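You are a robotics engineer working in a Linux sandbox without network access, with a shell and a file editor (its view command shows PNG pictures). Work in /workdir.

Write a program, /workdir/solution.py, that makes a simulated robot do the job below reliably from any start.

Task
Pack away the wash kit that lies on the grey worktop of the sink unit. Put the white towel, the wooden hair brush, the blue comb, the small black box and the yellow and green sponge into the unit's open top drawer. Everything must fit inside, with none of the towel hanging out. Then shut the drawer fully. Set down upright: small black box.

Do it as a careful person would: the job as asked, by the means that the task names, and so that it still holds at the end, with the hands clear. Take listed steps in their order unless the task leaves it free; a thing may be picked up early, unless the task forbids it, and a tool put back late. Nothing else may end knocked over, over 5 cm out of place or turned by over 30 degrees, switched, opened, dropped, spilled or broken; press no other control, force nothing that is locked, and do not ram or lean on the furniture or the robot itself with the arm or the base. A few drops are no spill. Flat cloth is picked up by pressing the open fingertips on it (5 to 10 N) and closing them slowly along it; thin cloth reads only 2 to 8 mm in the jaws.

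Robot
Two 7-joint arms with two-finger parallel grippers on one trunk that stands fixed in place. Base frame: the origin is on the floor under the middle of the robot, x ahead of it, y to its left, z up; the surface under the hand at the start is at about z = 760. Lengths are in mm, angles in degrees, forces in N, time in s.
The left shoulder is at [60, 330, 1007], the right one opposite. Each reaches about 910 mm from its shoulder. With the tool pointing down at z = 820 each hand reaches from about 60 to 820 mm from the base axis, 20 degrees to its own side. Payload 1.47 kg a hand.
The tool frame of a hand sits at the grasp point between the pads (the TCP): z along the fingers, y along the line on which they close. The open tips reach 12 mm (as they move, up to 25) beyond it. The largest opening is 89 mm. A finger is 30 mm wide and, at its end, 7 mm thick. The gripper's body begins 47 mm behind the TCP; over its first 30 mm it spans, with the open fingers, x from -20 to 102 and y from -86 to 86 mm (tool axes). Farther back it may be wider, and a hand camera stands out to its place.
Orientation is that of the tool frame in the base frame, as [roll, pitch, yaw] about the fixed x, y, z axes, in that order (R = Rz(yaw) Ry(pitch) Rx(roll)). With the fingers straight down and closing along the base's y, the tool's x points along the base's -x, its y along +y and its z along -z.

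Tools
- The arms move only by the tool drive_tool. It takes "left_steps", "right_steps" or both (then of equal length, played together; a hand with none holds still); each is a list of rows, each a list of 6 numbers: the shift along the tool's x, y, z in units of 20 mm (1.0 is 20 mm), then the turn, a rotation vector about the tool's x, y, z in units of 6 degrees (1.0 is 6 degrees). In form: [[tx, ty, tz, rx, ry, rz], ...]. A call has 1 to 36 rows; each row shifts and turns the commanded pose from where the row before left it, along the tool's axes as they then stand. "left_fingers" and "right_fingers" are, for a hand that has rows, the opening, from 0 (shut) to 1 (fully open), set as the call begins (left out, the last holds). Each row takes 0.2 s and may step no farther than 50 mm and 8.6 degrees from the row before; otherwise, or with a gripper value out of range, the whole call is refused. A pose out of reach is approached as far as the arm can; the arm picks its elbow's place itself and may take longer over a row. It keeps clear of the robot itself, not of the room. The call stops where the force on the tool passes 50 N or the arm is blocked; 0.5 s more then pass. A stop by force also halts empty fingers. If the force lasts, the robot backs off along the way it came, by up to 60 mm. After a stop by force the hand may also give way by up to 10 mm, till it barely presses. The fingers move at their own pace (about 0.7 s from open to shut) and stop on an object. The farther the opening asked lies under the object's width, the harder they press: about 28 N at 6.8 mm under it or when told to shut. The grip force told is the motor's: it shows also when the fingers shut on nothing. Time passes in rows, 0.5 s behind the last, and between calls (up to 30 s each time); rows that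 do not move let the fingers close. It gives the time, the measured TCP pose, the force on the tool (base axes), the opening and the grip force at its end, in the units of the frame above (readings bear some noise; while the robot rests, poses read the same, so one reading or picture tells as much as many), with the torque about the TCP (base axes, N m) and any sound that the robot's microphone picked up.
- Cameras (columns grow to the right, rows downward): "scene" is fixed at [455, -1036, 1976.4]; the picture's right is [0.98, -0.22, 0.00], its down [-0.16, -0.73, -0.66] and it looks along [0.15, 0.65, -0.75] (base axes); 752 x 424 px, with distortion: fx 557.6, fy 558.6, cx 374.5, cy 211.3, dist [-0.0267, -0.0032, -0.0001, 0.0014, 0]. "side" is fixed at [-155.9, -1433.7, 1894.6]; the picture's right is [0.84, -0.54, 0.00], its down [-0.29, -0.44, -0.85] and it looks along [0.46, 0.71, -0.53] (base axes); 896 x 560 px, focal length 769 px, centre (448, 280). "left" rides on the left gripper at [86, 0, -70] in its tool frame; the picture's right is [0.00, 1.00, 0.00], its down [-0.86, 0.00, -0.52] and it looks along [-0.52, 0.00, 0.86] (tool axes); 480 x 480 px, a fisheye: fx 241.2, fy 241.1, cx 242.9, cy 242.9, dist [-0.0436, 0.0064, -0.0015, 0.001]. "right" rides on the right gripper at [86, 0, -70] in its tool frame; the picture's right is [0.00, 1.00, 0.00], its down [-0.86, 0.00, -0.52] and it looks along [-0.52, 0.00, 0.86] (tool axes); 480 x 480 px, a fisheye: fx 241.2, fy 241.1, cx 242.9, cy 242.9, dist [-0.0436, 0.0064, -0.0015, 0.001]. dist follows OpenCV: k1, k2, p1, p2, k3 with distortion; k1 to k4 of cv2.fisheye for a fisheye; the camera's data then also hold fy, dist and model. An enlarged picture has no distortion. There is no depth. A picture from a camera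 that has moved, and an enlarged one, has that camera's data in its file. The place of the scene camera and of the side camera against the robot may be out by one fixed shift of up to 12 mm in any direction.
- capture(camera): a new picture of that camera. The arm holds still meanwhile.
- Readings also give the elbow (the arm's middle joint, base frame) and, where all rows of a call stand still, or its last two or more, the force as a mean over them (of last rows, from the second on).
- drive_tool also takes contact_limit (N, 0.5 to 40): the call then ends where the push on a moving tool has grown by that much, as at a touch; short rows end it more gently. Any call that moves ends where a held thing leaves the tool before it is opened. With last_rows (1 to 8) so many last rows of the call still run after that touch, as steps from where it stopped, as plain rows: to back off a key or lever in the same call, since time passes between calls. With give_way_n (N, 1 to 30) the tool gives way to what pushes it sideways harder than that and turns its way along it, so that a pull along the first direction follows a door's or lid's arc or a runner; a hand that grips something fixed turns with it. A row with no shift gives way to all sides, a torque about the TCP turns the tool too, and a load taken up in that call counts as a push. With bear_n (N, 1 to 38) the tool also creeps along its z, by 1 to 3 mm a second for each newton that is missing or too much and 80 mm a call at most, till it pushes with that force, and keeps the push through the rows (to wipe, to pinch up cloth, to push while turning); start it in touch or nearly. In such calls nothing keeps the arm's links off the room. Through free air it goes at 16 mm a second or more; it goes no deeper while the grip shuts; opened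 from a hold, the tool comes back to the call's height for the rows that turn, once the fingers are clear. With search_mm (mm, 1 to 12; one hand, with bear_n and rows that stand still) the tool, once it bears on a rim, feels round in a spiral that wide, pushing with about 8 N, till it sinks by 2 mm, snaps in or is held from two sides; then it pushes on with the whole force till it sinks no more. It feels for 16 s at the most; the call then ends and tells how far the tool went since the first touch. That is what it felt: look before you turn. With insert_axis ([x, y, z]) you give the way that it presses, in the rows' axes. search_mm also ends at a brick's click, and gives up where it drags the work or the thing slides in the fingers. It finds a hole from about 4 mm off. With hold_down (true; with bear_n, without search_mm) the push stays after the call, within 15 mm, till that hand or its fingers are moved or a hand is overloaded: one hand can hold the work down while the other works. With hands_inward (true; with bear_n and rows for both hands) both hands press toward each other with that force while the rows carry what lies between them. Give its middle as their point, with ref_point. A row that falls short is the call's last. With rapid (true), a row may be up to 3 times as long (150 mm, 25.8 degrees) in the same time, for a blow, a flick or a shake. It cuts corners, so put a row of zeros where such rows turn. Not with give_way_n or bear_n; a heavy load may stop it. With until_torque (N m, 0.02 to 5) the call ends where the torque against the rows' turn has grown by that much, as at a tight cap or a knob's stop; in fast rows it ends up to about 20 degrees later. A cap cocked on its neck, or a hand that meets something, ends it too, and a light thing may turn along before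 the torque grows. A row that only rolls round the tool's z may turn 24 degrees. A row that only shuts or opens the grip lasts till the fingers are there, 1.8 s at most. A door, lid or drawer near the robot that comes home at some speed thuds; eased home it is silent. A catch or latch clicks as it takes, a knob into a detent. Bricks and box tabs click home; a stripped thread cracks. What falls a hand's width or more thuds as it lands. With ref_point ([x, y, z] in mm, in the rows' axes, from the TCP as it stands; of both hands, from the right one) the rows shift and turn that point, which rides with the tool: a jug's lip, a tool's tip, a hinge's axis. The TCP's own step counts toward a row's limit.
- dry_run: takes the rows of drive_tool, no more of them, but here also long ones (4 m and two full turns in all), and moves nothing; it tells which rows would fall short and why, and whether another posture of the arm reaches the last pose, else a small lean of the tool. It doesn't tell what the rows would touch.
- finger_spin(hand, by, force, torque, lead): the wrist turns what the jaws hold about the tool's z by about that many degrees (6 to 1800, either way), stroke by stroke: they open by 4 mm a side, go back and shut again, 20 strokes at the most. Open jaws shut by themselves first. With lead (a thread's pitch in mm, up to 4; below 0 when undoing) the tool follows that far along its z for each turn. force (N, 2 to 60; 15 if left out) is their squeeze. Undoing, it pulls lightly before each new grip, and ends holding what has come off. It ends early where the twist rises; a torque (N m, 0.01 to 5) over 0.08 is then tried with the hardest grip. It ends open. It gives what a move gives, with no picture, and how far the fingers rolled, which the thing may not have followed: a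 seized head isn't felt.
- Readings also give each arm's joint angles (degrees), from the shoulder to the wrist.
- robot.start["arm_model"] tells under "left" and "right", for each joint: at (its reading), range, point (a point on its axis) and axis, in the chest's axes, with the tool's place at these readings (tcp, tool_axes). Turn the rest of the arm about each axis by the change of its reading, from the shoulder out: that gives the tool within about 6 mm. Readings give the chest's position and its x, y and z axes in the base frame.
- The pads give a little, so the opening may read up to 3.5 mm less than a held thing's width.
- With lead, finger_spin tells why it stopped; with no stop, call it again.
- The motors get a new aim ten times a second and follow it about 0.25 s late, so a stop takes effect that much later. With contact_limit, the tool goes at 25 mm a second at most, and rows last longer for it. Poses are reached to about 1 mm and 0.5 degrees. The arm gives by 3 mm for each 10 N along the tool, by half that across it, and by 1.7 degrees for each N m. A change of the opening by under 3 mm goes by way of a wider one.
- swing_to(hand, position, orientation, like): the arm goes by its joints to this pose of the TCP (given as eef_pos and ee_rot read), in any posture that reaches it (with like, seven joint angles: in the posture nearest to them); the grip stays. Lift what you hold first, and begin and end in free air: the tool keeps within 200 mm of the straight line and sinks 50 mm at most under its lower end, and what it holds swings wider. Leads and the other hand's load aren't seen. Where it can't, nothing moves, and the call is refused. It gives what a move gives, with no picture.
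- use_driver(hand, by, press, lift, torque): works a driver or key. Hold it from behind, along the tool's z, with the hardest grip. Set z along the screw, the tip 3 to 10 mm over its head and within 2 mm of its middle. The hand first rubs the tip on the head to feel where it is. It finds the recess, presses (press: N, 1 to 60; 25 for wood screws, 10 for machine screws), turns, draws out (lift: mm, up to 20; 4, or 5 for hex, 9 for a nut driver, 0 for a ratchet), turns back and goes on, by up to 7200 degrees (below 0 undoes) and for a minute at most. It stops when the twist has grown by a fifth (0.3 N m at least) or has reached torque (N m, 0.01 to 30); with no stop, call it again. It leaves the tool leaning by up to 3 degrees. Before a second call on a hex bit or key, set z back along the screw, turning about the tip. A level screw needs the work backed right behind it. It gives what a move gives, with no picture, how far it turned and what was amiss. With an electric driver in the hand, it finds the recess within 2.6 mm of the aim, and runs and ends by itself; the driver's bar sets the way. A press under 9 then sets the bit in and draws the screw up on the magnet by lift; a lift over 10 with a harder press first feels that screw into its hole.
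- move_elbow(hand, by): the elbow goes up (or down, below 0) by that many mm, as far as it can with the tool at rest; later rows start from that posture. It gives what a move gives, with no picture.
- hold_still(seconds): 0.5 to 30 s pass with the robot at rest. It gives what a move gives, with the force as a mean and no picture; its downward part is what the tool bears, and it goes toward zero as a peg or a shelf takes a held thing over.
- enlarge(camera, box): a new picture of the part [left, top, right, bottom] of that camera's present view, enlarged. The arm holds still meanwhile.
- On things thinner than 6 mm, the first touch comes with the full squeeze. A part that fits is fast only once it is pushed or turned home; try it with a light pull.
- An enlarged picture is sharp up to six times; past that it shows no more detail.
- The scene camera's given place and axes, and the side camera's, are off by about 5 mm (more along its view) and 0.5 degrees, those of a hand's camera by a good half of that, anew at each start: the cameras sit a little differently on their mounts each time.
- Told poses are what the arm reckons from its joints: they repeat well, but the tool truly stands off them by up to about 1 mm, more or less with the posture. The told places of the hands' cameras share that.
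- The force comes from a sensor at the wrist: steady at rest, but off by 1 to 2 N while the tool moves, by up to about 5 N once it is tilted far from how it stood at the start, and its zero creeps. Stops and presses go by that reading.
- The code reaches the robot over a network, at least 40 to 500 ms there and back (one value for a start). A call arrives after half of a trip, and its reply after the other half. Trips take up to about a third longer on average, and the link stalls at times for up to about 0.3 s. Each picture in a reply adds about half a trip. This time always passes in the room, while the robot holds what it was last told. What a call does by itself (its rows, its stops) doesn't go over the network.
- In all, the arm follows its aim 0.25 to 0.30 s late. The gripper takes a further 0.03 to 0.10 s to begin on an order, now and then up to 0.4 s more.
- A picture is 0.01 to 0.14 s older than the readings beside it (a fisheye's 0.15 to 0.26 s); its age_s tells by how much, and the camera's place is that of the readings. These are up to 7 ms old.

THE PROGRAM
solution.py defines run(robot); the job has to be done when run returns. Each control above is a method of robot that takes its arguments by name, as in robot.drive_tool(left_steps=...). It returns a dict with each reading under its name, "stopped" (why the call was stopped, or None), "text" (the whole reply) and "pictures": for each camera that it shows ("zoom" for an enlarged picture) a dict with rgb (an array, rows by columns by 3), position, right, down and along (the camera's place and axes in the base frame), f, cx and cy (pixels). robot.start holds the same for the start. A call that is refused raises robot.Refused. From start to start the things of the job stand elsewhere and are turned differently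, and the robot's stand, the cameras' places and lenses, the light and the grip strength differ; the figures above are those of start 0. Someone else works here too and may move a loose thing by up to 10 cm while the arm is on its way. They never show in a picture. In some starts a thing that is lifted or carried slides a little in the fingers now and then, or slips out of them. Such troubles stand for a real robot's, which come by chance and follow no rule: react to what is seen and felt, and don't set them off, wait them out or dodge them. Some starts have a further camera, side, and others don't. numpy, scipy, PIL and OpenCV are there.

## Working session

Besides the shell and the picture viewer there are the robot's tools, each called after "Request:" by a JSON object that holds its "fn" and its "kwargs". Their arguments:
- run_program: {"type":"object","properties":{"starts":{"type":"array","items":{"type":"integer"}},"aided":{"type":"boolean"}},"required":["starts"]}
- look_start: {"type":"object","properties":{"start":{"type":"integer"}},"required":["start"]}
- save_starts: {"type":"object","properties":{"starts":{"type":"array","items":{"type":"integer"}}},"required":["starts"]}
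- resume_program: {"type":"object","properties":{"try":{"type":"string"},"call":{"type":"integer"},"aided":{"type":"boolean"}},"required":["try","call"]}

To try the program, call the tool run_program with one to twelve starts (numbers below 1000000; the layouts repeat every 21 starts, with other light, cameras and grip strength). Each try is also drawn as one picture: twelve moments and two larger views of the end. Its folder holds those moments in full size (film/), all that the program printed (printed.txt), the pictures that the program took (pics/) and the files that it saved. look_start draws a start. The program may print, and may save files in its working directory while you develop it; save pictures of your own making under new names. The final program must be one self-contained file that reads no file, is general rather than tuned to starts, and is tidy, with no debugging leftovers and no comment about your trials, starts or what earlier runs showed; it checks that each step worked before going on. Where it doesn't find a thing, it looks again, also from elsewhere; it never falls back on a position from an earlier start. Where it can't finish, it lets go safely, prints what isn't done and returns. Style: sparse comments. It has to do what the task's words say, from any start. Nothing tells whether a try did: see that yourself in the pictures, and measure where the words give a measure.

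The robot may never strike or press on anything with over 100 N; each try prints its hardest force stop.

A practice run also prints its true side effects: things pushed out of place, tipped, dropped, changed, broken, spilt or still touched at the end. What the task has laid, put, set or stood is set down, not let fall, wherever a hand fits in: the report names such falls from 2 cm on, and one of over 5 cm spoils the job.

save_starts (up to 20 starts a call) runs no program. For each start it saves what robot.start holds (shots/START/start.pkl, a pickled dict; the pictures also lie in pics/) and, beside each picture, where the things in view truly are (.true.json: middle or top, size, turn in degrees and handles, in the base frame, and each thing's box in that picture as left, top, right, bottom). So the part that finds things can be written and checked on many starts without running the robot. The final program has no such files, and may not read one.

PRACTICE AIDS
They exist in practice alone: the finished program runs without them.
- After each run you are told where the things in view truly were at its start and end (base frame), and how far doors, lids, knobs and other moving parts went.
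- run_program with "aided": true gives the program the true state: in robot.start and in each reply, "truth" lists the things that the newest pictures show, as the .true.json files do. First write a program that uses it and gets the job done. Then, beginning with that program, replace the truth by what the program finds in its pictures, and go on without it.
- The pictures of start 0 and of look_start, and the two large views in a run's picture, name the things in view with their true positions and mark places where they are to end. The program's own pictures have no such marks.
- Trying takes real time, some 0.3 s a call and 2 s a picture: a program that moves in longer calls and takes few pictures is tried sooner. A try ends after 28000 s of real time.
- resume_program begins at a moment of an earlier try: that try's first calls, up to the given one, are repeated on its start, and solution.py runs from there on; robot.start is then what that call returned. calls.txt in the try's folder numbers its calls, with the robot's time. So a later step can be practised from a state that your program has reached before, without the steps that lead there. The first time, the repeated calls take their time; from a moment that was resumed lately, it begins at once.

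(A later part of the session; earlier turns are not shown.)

```bash
cd /workdir && cat src/30_unit.py src/40_things.py src/45_cloth.py
```

```text
@dataclass
class Unit:
    """Where the sink unit stands, how far its drawer is out, and the hand cameras' mounting errors."""
    x: float
    y: float
    yaw: float
    pull: float
    mounts: dict = field(default_factory=lambda: {hand: np.zeros(6) for hand in SHOULDER})

    def point(self, base_point):
        return (np.asarray(base_point, float) - [self.x, self.y, 0]) @ turn_z(self.yaw)

    def worktop(self):
        return [((0, TOP_RIGHT, TOP_UNDER), (TOP_BACK, TOP_LEFT, TOP))]

    def drawer(self, pull=None):
        out = self.pull if pull is None else pull
        front, back = PANEL_IN - out, INNER_BACK - out
        return [((PANEL_OUT - out, -PANEL_HALF, 690), (front, PANEL_HALF, PANEL_TOP)),
                ((front, -WALL_OUT, 730), (INNER_FRONT - out, WALL_OUT, WALL_TOP)),
                ((front, WALL_IN, 730), (back, WALL_OUT, WALL_TOP)),
                ((front, -WALL_OUT, 730), (back, -WALL_IN, WALL_TOP)),
                ((BAR_U - BAR_RADIUS - out, -BAR_HALF, BAR_Z - BAR_RADIUS),
                 (BAR_U + BAR_RADIUS - out, BAR_HALF, BAR_Z + BAR_RADIUS))]

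    def support(self, place):
        """The height of the surface under this place, or None over the sink or the room's floor."""
        u, v = place[:2]
        if 0 <= u <= TOP_BACK and TOP_RIGHT <= v <= TOP_LEFT:
            in_bowl = SINK_BOWL[0] < u < SINK_BOWL[2] and SINK_BOWL[1] < v < SINK_BOWL[3]
            return None if in_bowl else TOP
        return FLOOR if INNER_FRONT - self.pull < u < 0 and abs(v) < WALL_IN else None


def unit_edges(pull, spacing, from_front=False):
    """Points on the unit's edges: place, axis across the edge, side that is brighter (0: either), part of the drawer."""
    reach = max(INNER_FRONT + 25 - pull, -30)
    lines = [((PANEL_OUT - pull, -190), (PANEL_OUT - pull, 190), PANEL_TOP, 1, 1),
             ((PANEL_IN - pull, -190), (PANEL_IN - pull, 190), PANEL_TOP, -1, 1),
             ((INNER_FRONT - pull, -140), (INNER_FRONT - pull, 140), WALL_TOP, -1, 1),
             ((0, TOP_RIGHT + 15), (0, 600), TOP_UNDER if from_front else TOP, 0, 0),
             ((15, TOP_RIGHT), (550, TOP_RIGHT), TOP, 0, 0),
             ((SINK_BOWL[0], 450), (SINK_BOWL[0], 800), TOP, -1, 0),
             ((175, SINK_BOWL[1]), (450, SINK_BOWL[1]), TOP, -1, 0)]
    for v, bright in ((-WALL_OUT, 1), (-WALL_IN, -1), (WALL_IN, 1), (WALL_OUT, -1)):
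        lines.append(((min(INNER_FRONT + 15 - pull, reach - 60), v), (reach, v), WALL_TOP, bright, 0))
    rows = []
    for start, end, z, bright, moves in lines:
        count = int(np.hypot(*np.subtract(end, start)) / spacing) + 2
        rows += [(*p, z, int(start[1] == end[1]), bright, moves) for p in np.linspace(start, end, count)]
    rows = np.array(rows)
    return rows[:, :3], rows[:, 3].astype(int), rows[:, 4], rows[:, 5]


def unit_guesses(views, pull=350.0, cell=6.0, count=6):
    """The best matches of the unit's edges to the pictures, over all places in reach and all turns."""
    half, border = int(1000 / cell), int(1000 / cell)
    axis = np.arange(-half - border, half + border + 1) * cell
    points, across, bright, _ = unit_edges(pull, 30)
    slopes = []
    for view in views:
        smooth, maps = ndimage.gaussian_filter(view.log, 0.6), {}
        for z in set(points[:, 2]):
            pixels = view.project(plane_grid(axis, axis, z))
            shown = ndimage.binary_erosion(view.shows(pixels), iterations=2)
            slope = np.array(np.gradient(ndimage.gaussian_filter(view.sample(smooth, pixels), 0.7))) * shown
            maps[z] = np.float32(slope / (np.hypot(*slope) + 0.03))
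        slopes.append(maps)
    best, best_yaw = np.full((2 * half + 1,) * 2, -np.inf), np.zeros((2 * half + 1,) * 2)
    for yaw in np.arange(-180, 180, 2.0):
        turn = np.float32(turn_z(yaw))
        cells = np.round((points @ turn.T)[:, :2] / cell).astype(int) + border
        total = 0
        for view, maps in zip(views, slopes):
            score, cache = np.zeros(best.shape, np.float32), {}
            for (i, j), z, k, sign in zip(cells, points[:, 2], across, bright):
                if (z, k, sign) not in cache:
                    along = maps[z][0] * turn[0, k] + maps[z][1] * turn[1, k]
                    cache[z, k, sign] = along * np.float32(sign) if sign else np.abs(along) * np.float32(0.6)
                score += cache[z, k, sign][i:i + 2 * half + 1, j:j + 2 * half + 1]
            slack = 3 if view.hand else 7
            total = total + cv2.dilate(score, np.ones((slack, slack), np.uint8))
        best_yaw[total > best] = yaw
        best = np.maximum(best, total)
    guesses = []
    for _ in range(count):
        i, j = np.unravel_index(np.argmax(best), best.shape)
        guesses.append(Unit((i - half) * cell, (j - half) * cell, best_yaw[i, j], pull))
        best[max(i - 4, 0):i + 5, max(j - 4, 0):j + 5] = -np.inf
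    return guesses


def match_edges(view, unit, span):
    """Look across each edge of the unit for the sharpest step within `span` mm."""
    points, across, bright, moves = unit_edges(unit.pull, 14, view.origin[0] < 0)
    pixels = view.project(points)
    tangent = view.project(points + np.eye(3)[1 - across]) - pixels
    tangent /= np.linalg.norm(tangent, axis=1)[:, None] + 1e-9
    normal = tangent[:, ::-1] * [1, -1]
    scale = np.sum((view.project(points + np.eye(3)[across]) - pixels) * normal, 1)
    normal *= np.sign(scale)[:, None]
    offsets = np.linspace(-1, 1, 25) * np.maximum(span * np.abs(scale), 1.5)[:, None]
    line = pixels[:, None] + offsets[..., None] * normal[:, None]
    smooth = ndimage.gaussian_filter(view.log, 0.6)
    step = sum(sign * view.sample(smooth, line + (sign * 0.7 * normal + shift * tangent)[:, None])
               for sign in (-1, 1) for shift in (-2, 0, 2)) / 3
    step = np.where(bright[:, None] == 0, np.abs(step), step * bright[:, None])
    peak = step.argmax(1)
    seen = view.shows(line).all(1) & ~hidden(view.origin, points, unit.worktop() + unit.drawer()[:4])
    seen &= np.abs(scale) > 0.12
    good = seen & (step.max(1) > 0.04) & (peak > 0) & (peak < 24)
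    return points[good], moves[good], line[good, peak[good]], normal[good], int(seen.sum())


def fit_unit(views, unit, spans=(14, 8, 5, 4)):
    """Refine the unit on hand camera pictures; also gives the edge points that agree."""
    def unpack(p):
        return Unit(*p[:4], {"left": p[4:10], "right": p[10:16]})

    values = np.r_[unit.x, unit.y, unit.yaw, unit.pull, unit.mounts["left"], unit.mounts["right"]]
    prior = np.r_[values[:4], np.zeros(12)]
    spread = np.r_[100, 100, 20, 60, np.tile([1.5] * 3 + [0.2] * 3, 2)]
    for span in spans:
        start = unpack(values.copy())
        matches = [match_edges(view.placed(start), start, span) for view in views]

        def misses(p):
            trial = unpack(p)
            return np.concatenate([np.sum((view.placed(trial).project(points - np.outer(moves, [trial.pull - start.pull, 0, 0]))
                                           - found) * normal, 1) for view, (points, moves, found, normal, _) in zip(views, matches)])

        for scale in (span / 4, span / 6, span / 9):
            weights = 1 / np.hypot(1, misses(values) / scale)
            values = least_squares(lambda p: np.r_[misses(p) * weights, (p - prior) / spread], values, x_scale=spread, max_nfev=3).x
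    agree = int(np.sum(np.abs(misses(values)) < 0.8))
    return unpack(values.copy()), agree, agree / max(sum(m[4] for m in matches), 1)


SIZES = {"brush": (92.0, 49.0, 37.0), "comb": (175.0, 40.0, 4.0), "box": (34.0, 30.0, 40.0), "sponge": (90.0, 60.0, 32.0)}
ROUNDING = {"brush": 21.0, "comb": 2.0, "box": 1.0, "sponge": 8.0}
BRISTLES, HANDLE_LENGTH, HANDLE_WIDTH = 15.0, 92.0, 16.0


@dataclass
class Thing:
    """A rigid thing. For the brush, place and size are its head's, and the handle points against `yaw`."""
    name: str
    place: np.ndarray
    yaw: float
    base: float
    size: tuple
    error: float = 0.0

    @property
    def in_drawer(self):
        return self.base < TOP - 30

    @property
    def upright(self):
        return self.size[2] == SIZES[self.name][2]

    def moved(self, place, yaw, base):
        return Thing(self.name, np.array(place, float), yaw, base, self.size)

    def world(self, points):
        return points @ turn_z(self.yaw).T + [*self.place, self.base]

    def blocks(self):
        half = np.array(self.size) / 2
        blocks = [((0, 0, half[2]), half, min(ROUNDING[self.name], half[1]))]
        if self.name == "brush":
            blocks.append(((-half[0] - HANDLE_LENGTH / 2, 0, half[2]), (HANDLE_LENGTH / 2, HANDLE_WIDTH / 2, half[2]), 0))
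        return [(*self.world(np.array(centre)), *half, self.yaw, radius) for centre, half, radius in blocks]

    def rim(self, z, inset=0.0):
        """Points round the main part at this height, in the thing's own axes."""
        radius = min(ROUNDING[self.name], self.size[1] / 2)
        arcs = [(np.array(self.size[:2]) / 2 - radius) * np.sign(heading(q + 45)) + (radius - inset) * heading(q + a)
                for q in (0, 90, 180, 270) for a in (0, 22, 45, 68, 90)]
        return np.c_[arcs, np.full(len(arcs), z)]

    def coloured_part(self):
        if self.name == "brush":
            return np.vstack([self.rim(BRISTLES + 2), self.rim(self.size[2] - 6), self.rim(self.size[2], 6)])
        return np.vstack([self.rim(0), self.rim(self.size[2])])

    def footprint(self):
        """Points that cover the thing as seen from above, in its own axes."""
        half = np.array(self.size[:2]) / 2
        points = plane_grid(*[np.linspace(-h, h, int(h / 11) + 2) for h in half], 0).reshape(-1, 3)
        if self.name == "brush":
            handle = plane_grid(-half[0] - np.linspace(15, HANDLE_LENGTH, 5), [-HANDLE_WIDTH / 2, HANDLE_WIDTH / 2], 0)
            points = np.vstack([points, handle.reshape(-1, 3)])
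        return points


class Colours:
    """White-balanced colour ratios of a picture, and the pixels that look at the worktop or into the drawer."""

    def __init__(self, view, unit):
        self.view, self.unit = view, unit
        rgb = np.log(cv2.GaussianBlur(view.rgb, (0, 0), 0.7) + 6)
        self.bright = rgb.mean(2)
        self.rays = view.rays(np.stack(np.indices(view.log.shape)[::-1], -1))
        top, rim = view.on_plane(self.rays, TOP + 15), view.on_plane(self.rays, WALL_TOP)
        self.on_top = (top[..., 0] > -25) & (top[..., 0] < TOP_BACK) & (top[..., 1] > TOP_RIGHT - 25) & (top[..., 1] < 470)
        inside = (rim[..., 0] > INNER_FRONT - unit.pull - 25) & (top[..., 0] < 0) & (np.abs(rim[..., 1]) < WALL_OUT + 15)
        self.area = (self.on_top | inside) & view.clear
        grey = self.area & (self.bright > np.log(45))
        rgb -= np.median((rgb - self.bright[..., None])[grey], 0) if grey.any() else 0
        self.red, self.green, self.blue = np.moveaxis(rgb, -1, 0)
        self.tint = rgb.max(2) - rgb.min(2)

    def mask(self, name):
        red, green, blue = self.red, self.green, self.blue
        if name == "comb":
            mask = (blue - red > 0.24) & (blue - green > 0.1)
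        elif name == "brush":
            mask = (red - green > 0.22) & (red - blue > 0.36)
        elif name == "sponge":
            mask = (green - blue > 0.2) & (green - red > 0.2) | (green - blue > 0.4) & (red - green < 0.27)
        else:
            level = cv2.resize(np.uint8(np.exp(self.bright).clip(0, 255)), None, fx=0.25, fy=0.25)
            span = 2 * int(self.view.focal[0] / 14) + 1
            level = cv2.morphologyEx(cv2.medianBlur(level, 3), cv2.MORPH_CLOSE, np.ones((span, span), np.uint8))
            level = cv2.resize(cv2.blur(level, (5, 5)), self.view.size)
            mask = (np.exp(self.bright) < 0.47 * level) & (self.tint < 0.35)
        mask = np.uint8(mask & self.area & (self.bright > np.log(14) if name != "box" else True))
        if name == "box":
            return cv2.morphologyEx(mask, cv2.MORPH_OPEN, np.ones((3, 3), np.uint8))
        mask = cv2.morphologyEx(mask, cv2.MORPH_CLOSE, np.ones((5, 5), np.uint8))
        return cv2.morphologyEx(mask, cv2.MORPH_OPEN, np.ones((3, 3), np.uint8))

    def covered(self, thing, grow):
        mask = np.zeros(self.bright.shape, np.uint8)
        for u, v, z, *half, yaw, _ in thing.blocks():
            half = np.array(half) + grow
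            points = plane_grid(np.linspace(-1, 1, 5), [-1, 1], 0).reshape(-1, 3)
            points = np.vstack([points + [0, 0, 1], points - [0, 0, 1]]) * half @ turn_z(yaw).T + [u, v, z]
            cv2.fillConvexPoly(mask, cv2.convexHull(np.int32(self.view.project(points).clip(-9e3, 9e3))), 1)
        return mask > 0

    def confirms(self, thing):
        """Whether the thing's top still shows its colour where it is expected."""
        half = np.array(thing.size[:2]) / 2 - 7
        pixels = self.view.project(thing.world(plane_grid(*[np.linspace(-h, h, 9) for h in half], thing.size[2])))
        shown = self.view.shows(pixels)
        return shown.sum() < 10 or self.view.sample(self.mask(thing.name), pixels)[shown].mean() > 0.6

    def find(self, name, others=()):
        """The best fit of the thing's shape to a blob of its colour, or None."""
        mask = self.mask(name)
        for other in others:
            if name == "box" and other.name == "brush":
                mask[self.covered(other, 3)] = 0
        cut = cv2.dilate(np.uint8(~self.area), np.ones((5, 5), np.uint8), borderValue=1) > 0
        contours = cv2.findContours(mask, cv2.RETR_EXTERNAL, cv2.CHAIN_APPROX_NONE)[0]
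        fits = [self._fit(name, c[:, 0], cut) for c in sorted(contours, key=cv2.contourArea)[-8:] if len(c) > 12]
        return min((fit for fit in fits if fit and fit.error < 6), key=lambda fit: fit.error, default=None)

    def _fit(self, name, outline, cut):
        view, size = self.view, SIZES[name]
        rays = self.rays[outline[:, 1], outline[:, 0]]
        is_cut = cut[outline[:, 1], outline[:, 0]]
        ahead = rays.mean(0) / np.linalg.norm(rays.mean(0))
        base = TOP if view.on_plane(ahead, TOP + size[2] / 2)[0] > -12 else FLOOR
        middle = view.on_plane(ahead, base + size[2] / 2)
        distance = np.linalg.norm(middle - view.origin)
        side = np.cross(ahead, view.axes[1])
        side /= np.linalg.norm(side)
        plane = np.array([side, np.cross(ahead, side)])
        ways = np.array([heading(a) for a in range(0, 360, 10)])

        def flat(vectors):
            return vectors @ plane.T / (vectors @ ahead)[:, None] * distance

        seen = flat(rays)
        area = cv2.contourArea(np.float32(seen))
        usual = size[0] * size[1] * -ahead[2] + size[2] * np.sqrt(size[0] * size[1] * (1 - ahead[2] ** 2))
        if not 0.25 * usual < area < 1.9 * usual or ahead[2] > -0.4:
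            return None
        extent = seen @ ways.T
        open_ended = ((extent > extent.max(0) - 1.0) & is_cut[:, None]).mean(0) > 0.3 * (extent > extent.max(0) - 1.0).mean(0)
        extent = extent.max(0)
        (_, _, angle), best = cv2.minAreaRect(np.float32(view.on_plane(rays, middle[2])[:, :2])), None
        pixel = distance / view.focal[0]
        for shape in resting_shapes(name):
            thing = Thing(name, middle[:2], 0.0, base, shape)
            points = thing.coloured_part()

            def misses(p):
                world = points @ turn_z(p[2]).T + [p[0], p[1], base + p[4]]
                miss = (flat(world - view.origin) @ ways.T).max(0) + p[3] - extent
                return np.r_[np.where(open_ended, np.minimum(miss, 0), miss), p[3] / pixel, p[4] / (0.2 if base == TOP else 4),
                             (p[:2] - middle[:2]) / 200]

            for yaw in (angle, angle + 90) + ((angle + 45,) if name == "box" else ()):
                fit = least_squares(misses, [*middle[:2], yaw, 0, 0], loss="soft_l1", max_nfev=25)
                error = np.sqrt(np.mean(fit.fun[:len(ways)] ** 2)) + 0.6 * pixel + 4 * open_ended.mean()
                error += 0.15 * (shape[2] != size[2]) + 0.3 * abs(fit.x[3])
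                if best is None or error < best.error:
                    best = Thing(name, fit.x[:2], fit.x[2], base + max(fit.x[4], 0), shape, error)
        if self.unit.support(best.place) != base and not (base == FLOOR and best.place[0] > -5):
            return None
        if name == "brush":
            self._aim_handle(best)
        return best

    def _aim_handle(self, brush):
        """Turn the brush so that its dark handle lies behind the head."""
        along = -brush.size[0] / 2 - np.linspace(10, HANDLE_LENGTH - 8, 14)
        strips = plane_grid(along, [-17, -3, 0, 3, 17], brush.size[2] - 8)
        scores = {}
        for yaw in brush.yaw + np.r_[np.arange(-14, 15), np.arange(166, 195)]:
            pixels = self.view.project(brush.moved(brush.place, yaw, brush.base).world(strips))
            light = self.view.sample(self.bright, pixels)
            dark = (light[:, [0, 4]].mean(1) - light[:, 1:4].mean(1)) * self.view.shows(pixels).all(1)
            scores[yaw] = dark.clip(-0.3, 1.2).mean()
        yaw = max(scores, key=scores.get)
        if scores[yaw] > 0.15:
            brush.yaw = yaw
        else:
            brush.error += 2.5


def resting_shapes(name):
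    a, b, c = SIZES[name]
    return {"box": [(a, b, c), (c, a, b), (c, b, a)], "sponge": [(a, b, c), (a, c, b)]}.get(name, [(a, b, c)])


def find_jug(scenes):
    """The clear jug shows as a faint green cone against the worktop and the wall."""
    grid = plane_grid(np.arange(60, TOP_BACK - 45, 8.0), np.arange(TOP_RIGHT + 50, 400, 8.0), TOP)
    total = np.zeros(grid.shape[:2])
    for scene in scenes:
        view = scene.view
        green = cv2.GaussianBlur(scene.green - scene.red, (0, 0), 1.2)
        usable = view.clear & (scene.tint < 0.16) & (scene.bright > np.log(45))
        usable = ndimage.binary_erosion(usable, iterations=3)
        towards = view.origin - grid
        for height, angle in [(h, a) for h in (10, 35, 60, 85, 110, 135) for a in (-90, 90)] + [(0, a) for a in (-45, 0, 45)]:
            way = np.radians(bearing(towards) + angle)
            way = np.stack([np.cos(way), np.sin(way), 0 * way], -1)
            radius = np.interp(height, [0, JUG_HEIGHT], [JUG_FOOT, JUG_RIM])
            inner, outer = (view.project(grid + [0, 0, height] + way * (radius + d)) for d in (-13, 13))
            step = (view.sample(green, inner) - view.sample(green, outer)).clip(-0.05, 0.05)
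            total += step * (view.sample(usable, inner) > 0.99) * (view.sample(usable, outer) > 0.99) / 15
    total = ndimage.gaussian_filter(total, 1)
    best = np.unravel_index(np.argmax(total), total.shape)
    return grid[best][:2], total[best]


def towel_on_worktop(scene, cell=3.0):
    """Points of the worktop that the towel covers: a bright patch once soft shadows and sheen are taken out."""
    view = scene.view
    grid = plane_grid(np.arange(8, TOP_BACK - 25, cell), np.arange(TOP_RIGHT + 5, SINK_RIM[1] - 5, cell), TOP + 3)
    pixels = view.project(grid)
    shown = view.shows(pixels)
    if shown.mean() < 0.1:
        return np.zeros((0, 2))
    nearest = ndimage.distance_transform_edt(~shown, return_distances=False, return_indices=True)
    light = ndimage.median_filter(view.sample(scene.bright, pixels)[tuple(nearest)], 5)
    slopes = [np.diff(light, axis=k, append=np.take(light, [-1], k)) for k in (0, 1)]
    sharp = np.hypot(*[ndimage.gaussian_filter(s, 1.0) for s in slopes]) > 0.025
    sharp = ndimage.binary_dilation(sharp, iterations=1)
    source = sum(np.diff(s * sharp, axis=k, prepend=0) for k, s in enumerate(slopes))
    waves = [2 * np.cos(np.pi * np.arange(n) / n) - 2 for n in light.shape]
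    albedo = fft.idctn(fft.dctn(source) / (waves[0][:, None] + waves[1] - 1e-5))
    albedo -= np.percentile(albedo[shown], 40)
    mask = ndimage.binary_opening((albedo > 0.15) & shown & (view.sample(scene.tint, pixels) < 0.15), iterations=2)
    labels, count = ndimage.label(ndimage.binary_fill_holes(ndimage.binary_closing(mask, iterations=2)))
    if not count:
        return np.zeros((0, 2))
    patch = labels == 1 + np.argmax(np.bincount(labels.ravel())[1:])
    return grid[patch][:, :2] if patch.sum() * cell ** 2 > 2500 else np.zeros((0, 2))


def towel_in_drawer(scene, cell=1.5):
    """Points of the drawer's floor that the towel covers: the floor itself shows no sharp lines."""
    view, unit = scene.view, scene.unit
    grid = plane_grid(np.arange(INNER_FRONT - unit.pull + 7, 60, cell), np.arange(-WALL_IN + 7, WALL_IN - 6, cell), FLOOR + 2)
    pixels = view.project(grid)
    shown = view.shows(pixels) & ~hidden(view.origin, grid, unit.worktop() + unit.drawer())
    shown = ndimage.binary_erosion(shown, iterations=6, border_value=1)
    light = view.sample(ndimage.gaussian_filter(view.log, 0.6), pixels)
    slope = np.array([ndimage.gaussian_filter(light, 1.2, order=order) for order in ((1, 0), (0, 1))])
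    slope = np.hypot(*[s - ndimage.median_filter(s, 13) for s in slope])
    if not shown.any():
        return np.zeros((0, 2))
    noise = np.percentile(slope[shown], 30)
    labels, count = ndimage.label((slope > max(4 * noise, 0.004)) & shown, np.ones((3, 3)))
    strong = ndimage.sum(slope > max(6 * noise, 0.008), labels, np.arange(count + 1)) >= 10
    lines = strong[labels] & (labels > 0)
    if lines.sum() < 60:
        return np.zeros((0, 2))
    patch = np.zeros(lines.shape, np.uint8)
    cv2.fillConvexPoly(patch, cv2.convexHull(np.int32(np.argwhere(lines)[:, ::-1])), 1)
    return grid[::3, ::3][patch[::3, ::3] > 0][:, :2]
```

```bash
cd /workdir && cat src/50_arms.py src/60_plan.py
```

```text
@functools.cache
def hand_spheres(width):
    """The gripper as spheres (x, y, z, radius) in tool axes: the fingers, and all the rest."""
    tip, half = tip_reach(width), width / 2
    knuckle = np.array([np.interp(width, [0, 30, 58, OPEN], values) for values in ([45, 60, 70, 79], [-42, -46, -54, -68])])
    fingers, rest = [], []
    for side in (-1, 1):
        fingers += [(x, side * (half + 3.5), tip - d, 3.5) for x in (-12.5, 0, 12.5) for d in (3.5, 12, 21, 30, 39)]
        fingers += [(0, side * (half + 6), tip - d, 7.5) for d in (14, 22, 30)]
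        joint = np.array([half + 7, tip - 45])
        for y, z in [*np.linspace(joint, knuckle, 4), *np.linspace(knuckle, (48, -88), 3)[1:]]:
            rest.append((0, side * y, z, 10))
        rest += [(side * 7, y, -58, 11) for y in (-40, 40)]
        for z, depth in ((-57, 15), (-75, 17), (-95, 20), (-118, 23), (-142, 26)):
            rest += [(side * depth, y, z, 11) for y in (-41, -20, 0, 20, 41)]
    rest += [(0, y, z, 25) for y in (-27, 27) for z in (-85, -110, -135)]
    rest += [(-47, y, z, 10) for y in (-9, 9) for z in (-90, -101, -112)]
    rest += [(93, 0, -82, 19), (70, 0, -101, 8), (52, 0, -113, 8)]
    rest += [(0, 0, z, 42) for z in (-165, -200, -235, -265)] + [(0, 0, -165, 57)]
    return np.array(fingers), np.array(rest)


def block(low, high):
    return (*np.add(low, high) / 2, *np.subtract(high, low) / 2, 0, 0)


def gaps(points, blocks):
    """Distance, up to 100, from each point to the nearest block (centre, half size, yaw, rounding of its upright edges)."""
    nearest = np.full(points.shape[:-1], 100.0)
    low, high = points.reshape(-1, 3).min(0) - 100, points.reshape(-1, 3).max(0) + 100
    for u, v, z, a, b, c, yaw, radius in blocks:
        extent = np.array([a, b, c] if yaw == 0 else [a + b, a + b, c])
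        if np.any([u, v, z] + extent < low) or np.any([u, v, z] - extent > high):
            continue
        local = np.abs((points - [u, v, z]) @ turn_z(yaw)) - [a - radius, b - radius, c]
        x, y, up = np.moveaxis(local, -1, 0)
        flat = np.hypot(np.maximum(x, 0), np.maximum(y, 0)) + np.minimum(np.maximum(x, y), 0) - radius
        nearest = np.minimum(nearest, np.hypot(np.maximum(flat, 0), np.maximum(up, 0)) + np.minimum(np.maximum(flat, up), 0))
    return nearest


def in_space(poses, points):
    poses = np.atleast_2d(poses)
    return poses[:, None, :3] + np.einsum("nij,kj->nki", tool_axes(poses), points[:, :3])


def between(start, end, step, turn):
    """Evenly spaced poses after `start`, up to `end`."""
    change = np.subtract(end, start)
    count = int(max(np.linalg.norm(change[:3]) / step, np.linalg.norm(change[3:]) / turn)) + 1
    return start + np.outer(np.arange(1, count + 1) / count, change)


def along(waypoints, step=18.0, turn=8.0):
    return np.vstack([between(a, b, step, turn) for a, b in zip(waypoints, waypoints[1:])])


def rows_for(poses):
    axes = tool_axes(poses)
    shifts = np.einsum("nji,nj->ni", axes[:-1], np.diff(poses[:, :3], axis=0))
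    turns = Rotation.from_matrix(np.swapaxes(axes[:-1], 1, 2) @ axes[1:]).as_rotvec(degrees=True)
    return np.c_[shifts / 20, turns / 6].tolist()


class Arms:
    """The robot's arms and hand cameras, addressed in the unit's frame."""

    def __init__(self, robot):
        self.robot, self.reading = robot, robot.start
        self.unit, self.aim = None, {}

    def set_unit(self, unit):
        self.unit = unit
        self.aim = {hand: self.measured(hand) for hand in SHOULDER}

    def shoulder(self, hand):
        return self.unit.point(SHOULDER[hand])

    def azimuth(self, hand, place):
        return wrap(bearing(np.asarray(place)[..., :2] - self.shoulder(hand)[:2]) + self.unit.yaw) - self.unit.yaw

    def unwound(self, hand, poses):
        """The same poses with the yaw that twists the wrist least."""
        poses = np.array(poses, float)
        azimuth = self.azimuth(hand, poses)
        poses[..., 3] = azimuth + wrap(poses[..., 3] - azimuth)
        return poses

    def measured(self, hand):
        roll, pitch, yaw = self.reading[hand + "_ee_rot"]
        place = self.unit.point(self.reading[hand + "_eef_pos"])
        twist = self.reading[hand + "_joint angles"][6] * (1 if hand == "left" else -1)
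        near = self.azimuth(hand, place) + twist
        return np.r_[place, near + wrap(yaw - self.unit.yaw - near), -pitch, wrap(roll - 180)]

    def width(self, hand):
        return self.reading[hand + "_gripper_width"]

    def force(self, hand):
        return np.array(self.reading[hand + "_contact_force"]) @ turn_z(self.unit.yaw)

    def wrist(self, hand, poses):
        poses = np.atleast_2d(poses)
        down = tool_axes(poses)[..., 2]
        behind = poses[:, :3] - WRIST_BACK * down
        inward = self.shoulder(hand) - behind
        inward -= down * np.sum(inward * down, 1)[:, None]
        inward /= np.linalg.norm(inward, axis=1)[:, None] + 1e-9
        return behind + WRIST_ASIDE * inward, inward, np.cross(inward, down)

    def stretch(self, hand, poses):
        return np.linalg.norm(self.wrist(hand, poses)[0] - self.shoulder(hand), axis=1)

    def reaches(self, hand, poses, slack=0.0):
        poses = np.atleast_2d(poses)
        stretch, twist = self.stretch(hand, poses), np.abs(poses[:, 3] - self.azimuth(hand, poses))
        return (stretch > REACH_MIN - 4 * slack) & (stretch < REACH_MAX + slack) & (twist < 135 + 12 * slack)

    def forearm(self, hand, poses):
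        """Spheres round the wrist and the forearm, with the elbow up."""
        wrist, inward, aside = self.wrist(hand, poses)
        back = self.shoulder(hand) - wrist
        span = np.linalg.norm(back, axis=1)[:, None]
        back /= span
        up = [0, 0, 1] - back * back[:, 2:]
        up /= np.linalg.norm(up, axis=1)[:, None] + 1e-9
        cosine = ((span ** 2 + 351 ** 2 - 298 ** 2) / (2 * span * 351)).clip(0, 1)
        way = back * cosine + 0.7 * up * np.sqrt(1 - cosine ** 2)
        return np.stack([wrist - 38 * inward, wrist + 40 * aside, wrist - 40 * aside]
                        + [wrist + d * way for d in (0, 70, 140, 210, 280)], 1), 50.0

    def drive(self, hand, rows, width=None, **options):
        if width is not None:
            options[hand + "_fingers"] = float(np.clip(width / OPEN, 0, 1))
        self.reading = self.robot.drive_tool(**{hand + "_steps": rows}, **options)
        return self.reading["stopped"]

    def move(self, hand, waypoints, step=42.0, width=None, **options):
        """Go through the waypoints with a short rest at each; gives the reason for a stop, or None."""
        poses = [self.aim[hand]]
        for waypoint in waypoints:
            poses += [*between(poses[-1], waypoint, step, 7.5), np.array(waypoint, float)]
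        stopped = None
        for first in range(0, len(poses) - 1, 36):
            stopped = self.drive(hand, rows_for(np.array(poses[first:first + 37])), width, **options)
            width = None
            if stopped:
                break
        now = self.measured(hand)
        now[3] = poses[-1][3] + wrap(now[3] - poses[-1][3]) if not stopped else now[3]
        arrived = not stopped and np.all(np.abs(now - poses[-1]) < [2.5, 2.5, 2.5, 1.2, 1.2, 1.2])
        self.aim[hand] = poses[-1] if arrived else now
        return stopped

    def go(self, hand, waypoints, **options):
        """A move through free air, which has to arrive."""
        for _ in range(2):
            stopped = self.move(hand, waypoints, **options)
            miss = np.abs(self.aim[hand] - waypoints[-1])
            if stopped or miss.max() > 25:
                raise Trouble(stopped or "the arm fell short")
            if not miss.any():
                return
            waypoints, options = waypoints[-1:], {}

    def fingers(self, hand, width, rows=1, **options):
        stopped = self.drive(hand, [[0.0] * 6] * rows, width, **options)
        if options:
            self.aim[hand] = self.measured(hand)
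        return stopped

    def feasible(self, hand, waypoints):
        poses = np.vstack([self.aim[hand], along([self.aim[hand], *waypoints], 400, 30)])
        try:
            return "short" not in self.robot.dry_run(**{hand + "_steps": rows_for(poses)})["text"]
        except self.robot.Refused:
            return False

    def picture(self, camera, box=None):
        reply = self.robot.capture(camera=camera) if box is None else self.robot.enlarge(camera=camera, box=box)
        self.shot = reply  #dbg
        picture = reply["pictures"][camera if box is None else "zoom"]
        return View(picture, camera, self.width(camera)) if camera in SHOULDER else View(picture)


CAMERA_PLACE, CAMERA_LEAN = np.array([86.0, 0.0, -70.0]), 31.0
SLOTS = {"brush": (-200, -50), "box": (-200, 100), "comb": (-112, -52), "sponge": (-112, 94)}
TOWEL, PINCH_OPENING, RELEASE = (332.0, 175.0), 62.0, 13.0


def tip_drop(width, tilt):
    """How far the fingertips' lowest corner lies under the TCP."""
    return tip_reach(width) * np.cos(np.radians(tilt)) + 15 * np.abs(np.sin(np.radians(tilt)))


def column(place, radius, low, high):
    return (*place[:2], (low + high) / 2, radius, radius, (high - low) / 2, 0, radius)


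def holds(thing):
    """Ways to take a thing: turn of the hand, offset along the thing, width in the jaws, tips' height, cost."""
    length, width, _ = thing.size
    if thing.name == "box":
        shifts = (0,) if thing.upright else (-4, 4)
        return ([(turn, shift, width, 6 if thing.upright else 3, 0) for turn in (0, 180) for shift in shifts]
                + [(turn, 0, length, 6, 0) for turn in (90, 270)])
    options = {"brush": [(-10, width, 8, 0), (12, width, 8, 10), (-72, HANDLE_WIDTH, 8, 14), (-100, HANDLE_WIDTH, 8, 40)],
               "comb": [(shift, width, 0, abs(shift) ** 2 / 90) for shift in (0, -25, 25, -50, 50)],
               "sponge": [(shift, width, 5, abs(shift) / 2) for shift in (0, -20, 20)]}[thing.name]
    return [(turn, *option) for turn in (0, 180) for option in options]


@dataclass
class Move:
    """How a hand comes from `hover` to `grasp`, and carries what it has taken along `path`."""
    hand: str
    hover: np.ndarray
    grasp: np.ndarray
    opening: float
    width: float
    path: list = None
    goal: Thing = None


class Planner:
    """What is known of the room, and moves that keep clear of it."""

    def __init__(self, arms):
        self.arms, self.things = arms, {}
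        self.jug, self.heap = None, np.zeros((0, 2))

    @property
    def hands(self):
        return sorted(SHOULDER, key=lambda hand: np.linalg.norm(self.arms.shoulder(hand)[:2] - (100, 50)))

    def surfaces(self, pull=None):
        unit = self.arms.unit
        out = unit.pull if pull is None else pull
        return [block(*unit.worktop()[0]), block((PANEL_IN - out, -WALL_OUT, 730), (INNER_BACK - out, WALL_OUT, FLOOR))]

    def jug_blocks(self):
        if self.jug is None:
            return []
        u, v = self.jug
        return [column(self.jug, JUG_RIM + 12, TOP, TOP + JUG_HEIGHT + 12),
                block((u - JUG_RIM - JUG_HANDLE - 5, v - 28, TOP), (u, v + 28, TOP + JUG_HEIGHT))]

    def obstacles(self, skip=None, pull=None):
        unit = self.arms.unit
        blocks = [block(*part) for part in unit.drawer(pull)]
        blocks += [block((TOP_BACK, -900, 0), (900, TOP_LEFT, 2500)), block((0, PANEL_HALF + 40, 0), (TOP_BACK, TOP_LEFT, TOP_UNDER)),
                   block((300, 500, TOP), (TOP_BACK, 780, 1300)), column(unit.point((0, 0, 0)), 45, 0, 2000)]
        blocks += [column(self.arms.shoulder(hand), 75, 0, 1070) for hand in SHOULDER]
        return blocks + self.jug_blocks() + [part for thing in self.things.values() if thing.name != skip for part in thing.blocks()]

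    def finger_gap(self, poses, width, blocks):
        fingers = hand_spheres(round(width))[0]
        return (gaps(in_space(poses, fingers), blocks) - fingers[:, 3]).min(1)

    def body_gap(self, hand, poses, width, blocks):
        rest = hand_spheres(round(width))[1]
        forearm, radius = self.arms.forearm(hand, poses)
        points = np.concatenate([in_space(poses, rest), forearm], 1)
        return (gaps(points, blocks) - np.r_[rest[:, 3], [radius] * forearm.shape[1]]).min(1)

    def gap(self, hand, poses, width, blocks):
        return np.minimum(self.finger_gap(poses, width, blocks), self.body_gap(hand, poses, width, blocks))

    def free(self, hand, waypoints, width, margin=14.0):
        """Whether the empty hand can follow the waypoints; it may keep the nearness that their ends have."""
        poses = np.vstack([waypoints[0], along(waypoints)])
        if not self.arms.reaches(hand, poses[1:], 4).all():
            return False
        gap = self.gap(hand, poses, width, self.obstacles() + self.surfaces())
        return gap.min() > min(margin, gap[0] - 1, gap[-1] - 1)

    def route(self, hand, goal, width):
        """Waypoints for the empty hand to the goal, or None."""
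        start, shoulder = self.arms.aim[hand], self.arms.shoulder(hand)

        def level(pose, z):
            return raised(pose, max(z - pose[2], 0))

        def drawn_in(pose):
            way = pose[:2] - shoulder[:2]
            place = shoulder[:2] + way * np.clip(np.linalg.norm(way), 400, 540) / np.linalg.norm(way)
            return np.r_[place, np.clip(pose[2], 1090, 1200), pose[3], np.clip(pose[4], 0, 20), 0]

        options = [[]]
        for z in (max(start[2], goal[2]), 1010, 1090):
            options += [[level(start, z)], [level(goal, z)], [level(start, z), level(goal, z)]]
        middle = drawn_in((start + goal) / 2)
        for via in ([drawn_in(start)], [drawn_in(goal)], [drawn_in(start), drawn_in(goal)], [drawn_in(start), middle, drawn_in(goal)]):
            options += [via, [level(start, 990), *via], [*via, level(goal, 990)], [level(start, 990), *via, level(goal, 990)]]
        for via in options:
            if self.free(hand, [start, *via, goal], width) and self.arms.feasible(hand, [*via, goal]):
                return [*via, goal]
        return None

    def park(self, hand):
        place = self.arms.unit.point(np.add(SHOULDER[hand], (250, np.sign(SHOULDER[hand][1]) * 230, 170)))
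        return np.r_[place, self.arms.azimuth(hand, place), 0, 0]

    def viewpoints(self, hand, target, distance, turn=0.0):
        """Poses from which the hand's camera looks at the target, the best first."""
        blocks = self.obstacles() + self.surfaces()
        for lean, off in itertools.product((0, 10, -10, 20, -20, 30, 40), (turn, turn / 2, 0)):
            yaw = self.arms.azimuth(hand, target) + off
            pose = np.r_[target, yaw, CAMERA_LEAN + lean, 0]
            pose[:3] -= distance * np.r_[np.sin(np.radians(lean)) * heading(yaw), -np.cos(np.radians(lean))]
            pose[:3] -= tool_axes(pose) @ CAMERA_PLACE
            if self.arms.reaches(hand, pose, -5)[0] and self.gap(hand, pose, OPEN, blocks)[0] > 25:
                yield pose

    @staticmethod
    def hovers(poses, back=55.0, up=45.0):
        hovers = np.array(poses, float)
        hovers[..., :3] += [0, 0, up] - back * tool_axes(poses)[..., 2]
        return hovers

    def lifted(self, hand, pose, by):
        """The pose raised, and drawn toward the shoulder as far as the arm's reach asks."""
        inward = -heading(self.arms.azimuth(hand, pose))
        options = raised(pose, by) + np.outer([0, 10, 20, 35], np.r_[inward, 0, 0, 0, 0])
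        return options[np.argmax(self.arms.reaches(hand, options))]

    def grasps(self, hand, thing, skews, tilts):
        """Grasps that are in reach and clear of the rest, the best first."""
        rows = np.array([(*hold, skew, tilt) for hold in holds(thing) for skew in skews for tilt in tilts])
        turn, shift, width, height, cost, skew, tilt = rows.T
        poses = np.c_[thing.world(np.outer(shift, [1, 0, 0])), thing.yaw + turn + skew, tilt, 0 * tilt]
        pad = [(-np.clip(t, -12, 12), 0, tip_reach(w)) if thing.name == "comb" else (0, 0, tip_reach(w) - 12)
               for t, w in zip(tilt, width)]
        poses[:, :2] -= np.einsum("nij,nj->ni", tool_axes(poses), pad)[:, :2]
        poses[:, 2] += height + [tip_drop(w, t) for w, t in zip(width, tilt)]
        poses = self.arms.unwound(hand, poses)
        hovers = self.hovers(poses)
        cost = cost + np.abs(tilt) + 2 * np.abs(skew) + np.abs(poses[:, 3] - self.arms.azimuth(hand, poses)) / 12
        cost += np.maximum(self.arms.stretch(hand, hovers) - REACH_MAX + 15, 0) / 2
        usable = np.flatnonzero(self.arms.reaches(hand, poses) & self.arms.reaches(hand, hovers))
        others, queue = self.obstacles(thing.name), [(cost[k], k, None) for k in usable]
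        heapq.heapify(queue)
        while queue:
            price, k, move = heapq.heappop(queue)
            if move:
                yield move
                continue
            way = np.linspace(poses[k], hovers[k], 6)
            for spare in (26, 15):
                opening = min(width[k] + spare + abs(skew[k]) * 0.6, OPEN)
                gap = min(self.finger_gap(way, opening, others).min() + 2, self.finger_gap(way, opening, thing.blocks()).min() + 4,
                          *[self.body_gap(hand, way, w, others + self.surfaces()).min() for w in (opening, width[k])],
                          self.body_gap(hand, way, width[k], thing.blocks()).min() + 3)
                if gap > 6:
                    price += max(14 - gap, 0) + (26 - spare) / 2 + max(35 - self.gap(hand, way, opening, self.jug_blocks()).min(), 0)
                    heapq.heappush(queue, (price, k, Move(hand, hovers[k], poses[k], opening, width[k])))
                    break

    def spots(self, thing, in_drawer):
        """Free places for the thing, as rows of u, v, yaw and cost, the best first."""
        unit = self.arms.unit
        if in_drawer:
            home = np.add(SLOTS[thing.name], (350 - unit.pull, 0))
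            us, vs = home[0] + np.arange(-120, 121, 10), home[1] + np.arange(-240, 241, 10)
            us, vs = us[(us > INNER_FRONT - unit.pull) & (us < -40)], vs[np.abs(vs) < WALL_IN]
        else:
            home, us, vs = np.array([75, 20]), np.arange(75, 300, 25), np.arange(-130, 300, 25)
        spots = np.array(list(itertools.product(us, vs, range(0, 360, 30), [0])), float)
        spots[:, 3] = np.linalg.norm(spots[:, :2] - home, axis=1)
        footprint = thing.footprint()
        middle = (footprint.min(0) + footprint.max(0)) / 2
        poses = np.c_[spots[:, :2], np.full(len(spots), (FLOOR if in_drawer else TOP) + 2), spots[:, 2], 0 * spots[:, :2]]
        points = in_space(poses, footprint - middle)
        spots[:, :2] = in_space(poses, -middle[None])[:, 0, :2]
        margin = gaps(points, self.obstacles(thing.name)).min(1)
        if in_drawer:
            good = (margin > 9) & (points[..., 0].max(1) < -15)
            if len(self.heap):
                covered = (cKDTree(self.heap).query(points[..., :2], distance_upper_bound=8)[0] < 8).mean(1)
                spots[:, 3] += covered * (2000 if thing.name == "box" else 150)
        else:
            good = (margin > 35) & (points[..., 0].min(1) > 25) & (points[..., 1].min(1) > TOP_RIGHT + 25)
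            good &= points[..., 1].max(1) < SINK_RIM[1] - 15
        spots = spots[good]
        return spots[np.argsort(spots[:, 3])]

    def carry(self, move, thing, spots, base, limit, flip):
        """Fill in the way from the grasp to the best spot that costs less than the limit; `flip` stands the thing on its end."""
        hand, arms, size = move.hand, self.arms, SIZES[thing.name] if flip else thing.size
        axes = tool_axes(move.grasp)
        centre = (thing.world(np.array([0, 0, thing.size[2] / 2])) - move.grasp[:3]) @ axes
        outline = np.vstack([thing.footprint() + [0, 0, z] for z in (0, thing.size[2])])
        load = (thing.world(outline) - move.grasp[:3]) @ axes
        poses = np.tile(move.grasp, (len(spots), 1))
        poses[:, 3] += spots[:, 2] - thing.yaw
        poses[:, 4] += flip
        poses[:, :3] = np.c_[spots[:, :2], np.full(len(spots), base + size[2] / 2)] - tool_axes(poses) @ centre
        poses = arms.unwound(hand, poses)
        twist = np.abs(poses[:, 3] - arms.azimuth(hand, poses))
        cost = spots[:, 3] + (np.abs(wrap(poses[:, 3] - 90, 180)) if base == FLOOR else twist)
        usable = (cost < limit) & arms.reaches(hand, poses) & arms.reaches(hand, raised(poses, TOP + 40 - base))
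        cost += (np.abs(poses[:, 3] - move.grasp[3]) + twist) / 12
        if base == TOP:
            usable &= arms.reaches(hand, poses * [1, 1, 1, 1, 0.1, 0] + [0, 0, 100, 0, 0, 0])
        others, surfaces, opening = self.obstacles(thing.name), self.surfaces(), min(move.width + RELEASE, OPEN)
        tries = 0
        for k in sorted(np.flatnonzero(usable), key=lambda k: cost[k])[:150]:
            way = np.linspace(poses[k], raised(poses[k], TOP + 40 - base), 7)
            if (self.finger_gap(way[:3], opening, others).min() < 5 or self.finger_gap(way[0], move.width, surfaces)[0] < -0.5
                    or self.body_gap(hand, way, opening, others + surfaces).min() < 7):
                continue
            for height, share in itertools.product((30, 65) if not flip else (65,), (0.5, 1, 0)):
                start, end = self.lifted(hand, move.grasp, TOP + height - thing.base), raised(poses[k], TOP + height - base)
                via = start + share * (end - start)
                via[:3] = (start[:3] + end[:3]) / 2
                if (base == FLOOR) != thing.in_drawer:
                    outer = start if base == FLOOR else end
                    via[:2] = min(outer[0], 70), np.clip(outer[1], -90, 90)
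                steps = np.vstack([start, along([start, via, end])])
                if (arms.reaches(hand, steps, 3).all() and gaps(in_space(steps, load), others + surfaces).min() > 12
                        and self.gap(hand, steps, move.width, others + surfaces).min() > 7):
                    move.path, move.goal = [start, via, end, poses[k]], Thing(thing.name, spots[k, :2], spots[k, 2], base, size)
                    return True
            tries += 1
            if tries > 3:
                break
        return False

    def move_for(self, thing, fetch_first):
        """A move into the drawer, or to a handier place on the worktop, or None."""
        spots = {base: self.spots(thing, base == FLOOR) for base in (FLOOR, TOP)}
        leaning = range(-35, 61, 5)
        fetch = (TOP, (0, -10, 10, -20, 20), leaning, np.inf, 0)
        if thing.name == "box" and not thing.upright:
            stages = [(TOP, (0,), (55, 50), np.inf, -90), (TOP, (0,), (-35, -40), np.inf, 90), fetch]
        else:
            stages = [(FLOOR, (0,), range(-10, 21, 5), 35, 0), (FLOOR, (0,), leaning, np.inf, 0)]
            stages.insert(1 if fetch_first else 2, fetch)
        for hand, (base, skews, tilts, limit, flip) in itertools.product(self.hands, stages):
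            for move in itertools.islice(self.grasps(hand, thing, skews, tilts), 10):
                if flip and abs(wrap(move.grasp[3] - thing.yaw, 180)) > 45:
                    continue
                if len(spots[base]) and self.carry(move, thing, spots[base], base, limit, flip):
                    return move
        return None

    def pinches(self, hand, points, base):
        """Pinches of the towel that covers these points, each with its way to the drawer, the best first."""
        arms, tree = self.arms, cKDTree(points)
        rim = cv2.convexHull(np.float32(points))[:, 0]
        places = points[np.unique(np.round(points / 12), axis=0, return_index=True)[1]]
        hang = np.linalg.norm(places[:, None] - rim, axis=2).max(1)
        if len(places) * 12 ** 2 < 0.85 * np.prod(TOWEL):
            hang = np.minimum(hang + np.hypot(*TOWEL) / 2, TOWEL[0])
        k, off, tilt = np.array(list(itertools.product(range(len(places)), (0, -25, 25, -90, 90), range(0, 31, 5)))).T
        poses = np.c_[places[k], base + 4 + tip_drop(PINCH_OPENING, tilt), arms.azimuth(hand, places[k]) + off, tilt, 0 * tilt]
        poses[:, :2] -= (tool_axes(poses) @ [-8, 0, tip_reach(PINCH_OPENING)])[:, :2]
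        pads = plane_grid([-24, 0, 22], np.array([-1, 0, 1]) * (PINCH_OPENING / 2 + 16), tip_reach(PINCH_OPENING)).reshape(-1, 3)
        outside = (tree.query(in_space(poses, pads)[..., :2], distance_upper_bound=4)[0] > 4).sum(1)
        hovers = self.hovers(poses)
        cost = hang[k] + 5 * tilt + np.abs(off) / 3 + 80 * outside + np.maximum(arms.stretch(hand, hovers) - REACH_MAX + 15, 0)
        usable = np.flatnonzero(arms.reaches(hand, poses) & arms.reaches(hand, hovers) & (outside < 5))
        others = self.obstacles()
        for i in sorted(usable, key=lambda i: cost[i])[:400]:
            way = np.linspace(poses[i], hovers[i], 5)
            if min(self.gap(hand, way, width, others).min() for width in (PINCH_OPENING, 5)) > 8:
                path = self.towel_path(hand, poses[i], hang[k[i]])
                if path:
                    yield Move(hand, hovers[i], poses[i], PINCH_OPENING, 5.0, path)

    def towel_path(self, hand, pinch, hang):
        """Up until the towel hangs free, over the drawer, and down into its rear."""
        arms, blocks = self.arms, self.obstacles() + self.surfaces()
        height, front = TOP + hang + 55, INNER_FRONT - arms.unit.pull
        inward = -heading(arms.azimuth(hand, pinch))
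        tops = [np.r_[pinch[:2] + shift * inward, height, pinch[3], tilt, 0]
                for shift in (0, 30, 60, 100) for tilt in np.arange(pinch[4], 61, 5)]
        for top in [top for top in tops if arms.reaches(hand, top, -4)[0]][:2]:
            for yaw, tilt in itertools.product((0, -20, 20), (30, 20, 10)):
                yaw = arms.unwound(hand, [0, 0, 0, yaw, 0, 0])[3]
                low = np.array([front * 0.42, 0, FLOOR + 150, yaw, tilt, 0])
                end = np.array([front * 0.25, 0, FLOOR + 52, yaw, 35, 0])
                path = [self.lifted(hand, pinch, 50), top, raised(low, height - low[2]), low, end]
                poses = along(path)
                if arms.reaches(hand, poses, 2).all() and self.gap(hand, poses, 44, blocks).min() > 7:
                    return path
        return None

    def tuck(self, hand, place, opening):
        """A stroke of the fingertips just over the drawer's floor, from `place` to the worktop's edge."""
        blocks = self.obstacles()
        for inward, yaw, (depth, lean), tilt in itertools.product((0, 15, 30, 50), (0, -20, 20), ((-8, 50), (-45, 35)), (25, 10, 0)):
            v, yaw = place[1] - np.sign(place[1]) * inward, self.arms.unwound(hand, [0, 0, 0, yaw, 0, 0])[3]
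            way = np.linspace([place[0], v, 0, yaw, tilt, 0], [depth, v, 0, yaw, lean, 0], 7)
            way[:, :2] -= (tool_axes(way) @ [15, 0, tip_reach(opening)])[:, :2]
            way[:, 2] = FLOOR + 3 + tip_drop(opening, way[:, 4])
            above, back = raised(way[0], 150), raised(way[-1] - [70, 0, 0, 0, 15, 0], 60)
            poses = along([above, *way, back])
            if self.arms.reaches(hand, poses).all() and self.gap(hand, poses, opening, blocks + self.surfaces()[:1]).min() > 6:
                return above, way, back
        return None

    def pushes(self, hand):
        """Poses with the shut fingertips on the drawer's front, and how far each can push it, the best first."""
        arms, pull = self.arms, self.arms.unit.pull
        rows = np.array(list(itertools.product((0,), (-165, -140, 0, 140, 165), (790, 825, 858), range(0, 360, 30),
                                               range(0, 76, 15), range(-75, 76, 15))), float)
        ahead = tool_axes(rows)[..., 2]
        rows = rows[(ahead[:, 0] > 0.4) & (ahead[:, 2] < -0.2) & ((rows[:, 1] != 0) | (rows[:, 2] > 830))]
        fingers = hand_spheres(0)[0]
        rows[:, 0] = PANEL_OUT - pull - (in_space(rows, fingers)[..., 0] + fingers[:, 3]).max(1)
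        rows = arms.unwound(hand, rows)
        strokes = np.linspace(-30, pull + 8, 12)
        reach = np.array([arms.reaches(hand, rows + [stroke, 0, 0, 0, 0, 0], -4) for stroke in strokes]).cumprod(0).sum(0)
        twist = np.abs(rows[:, 3] - arms.azimuth(hand, rows + [pull / 2, 0, 0, 0, 0, 0]))
        cost = twist / 3 + rows[:, 4] / 2 + np.abs(rows[:, 5]) + np.abs(rows[:, 1]) / 20
        drawer, fixed = self.obstacles()[:5], self.obstacles()[5:] + self.surfaces()[:1]
        found = []
        for k in sorted(np.flatnonzero(reach > 6), key=lambda k: cost[k]):
            if self.body_gap(hand, rows[k], 0, drawer)[0] > 10 and self.finger_gap(rows[k], 0, drawer[1:])[0] > 8:
                way = rows[k] + np.outer(strokes[:reach[k]], [1, 0, 0, 0, 0, 0])
                count = np.cumprod(self.gap(hand, way, 0, fixed) > np.interp(strokes[:reach[k]], [pull - 60, pull + 8], [30, 2])).sum()
                if count == len(strokes) or count > 6 and pull > 200:
                    found.append((cost[k] - 6 * count, rows[k], strokes[count - 1]))
        return [(pose, stroke) for _, pose, stroke in sorted(found, key=lambda entry: entry[0])]
```

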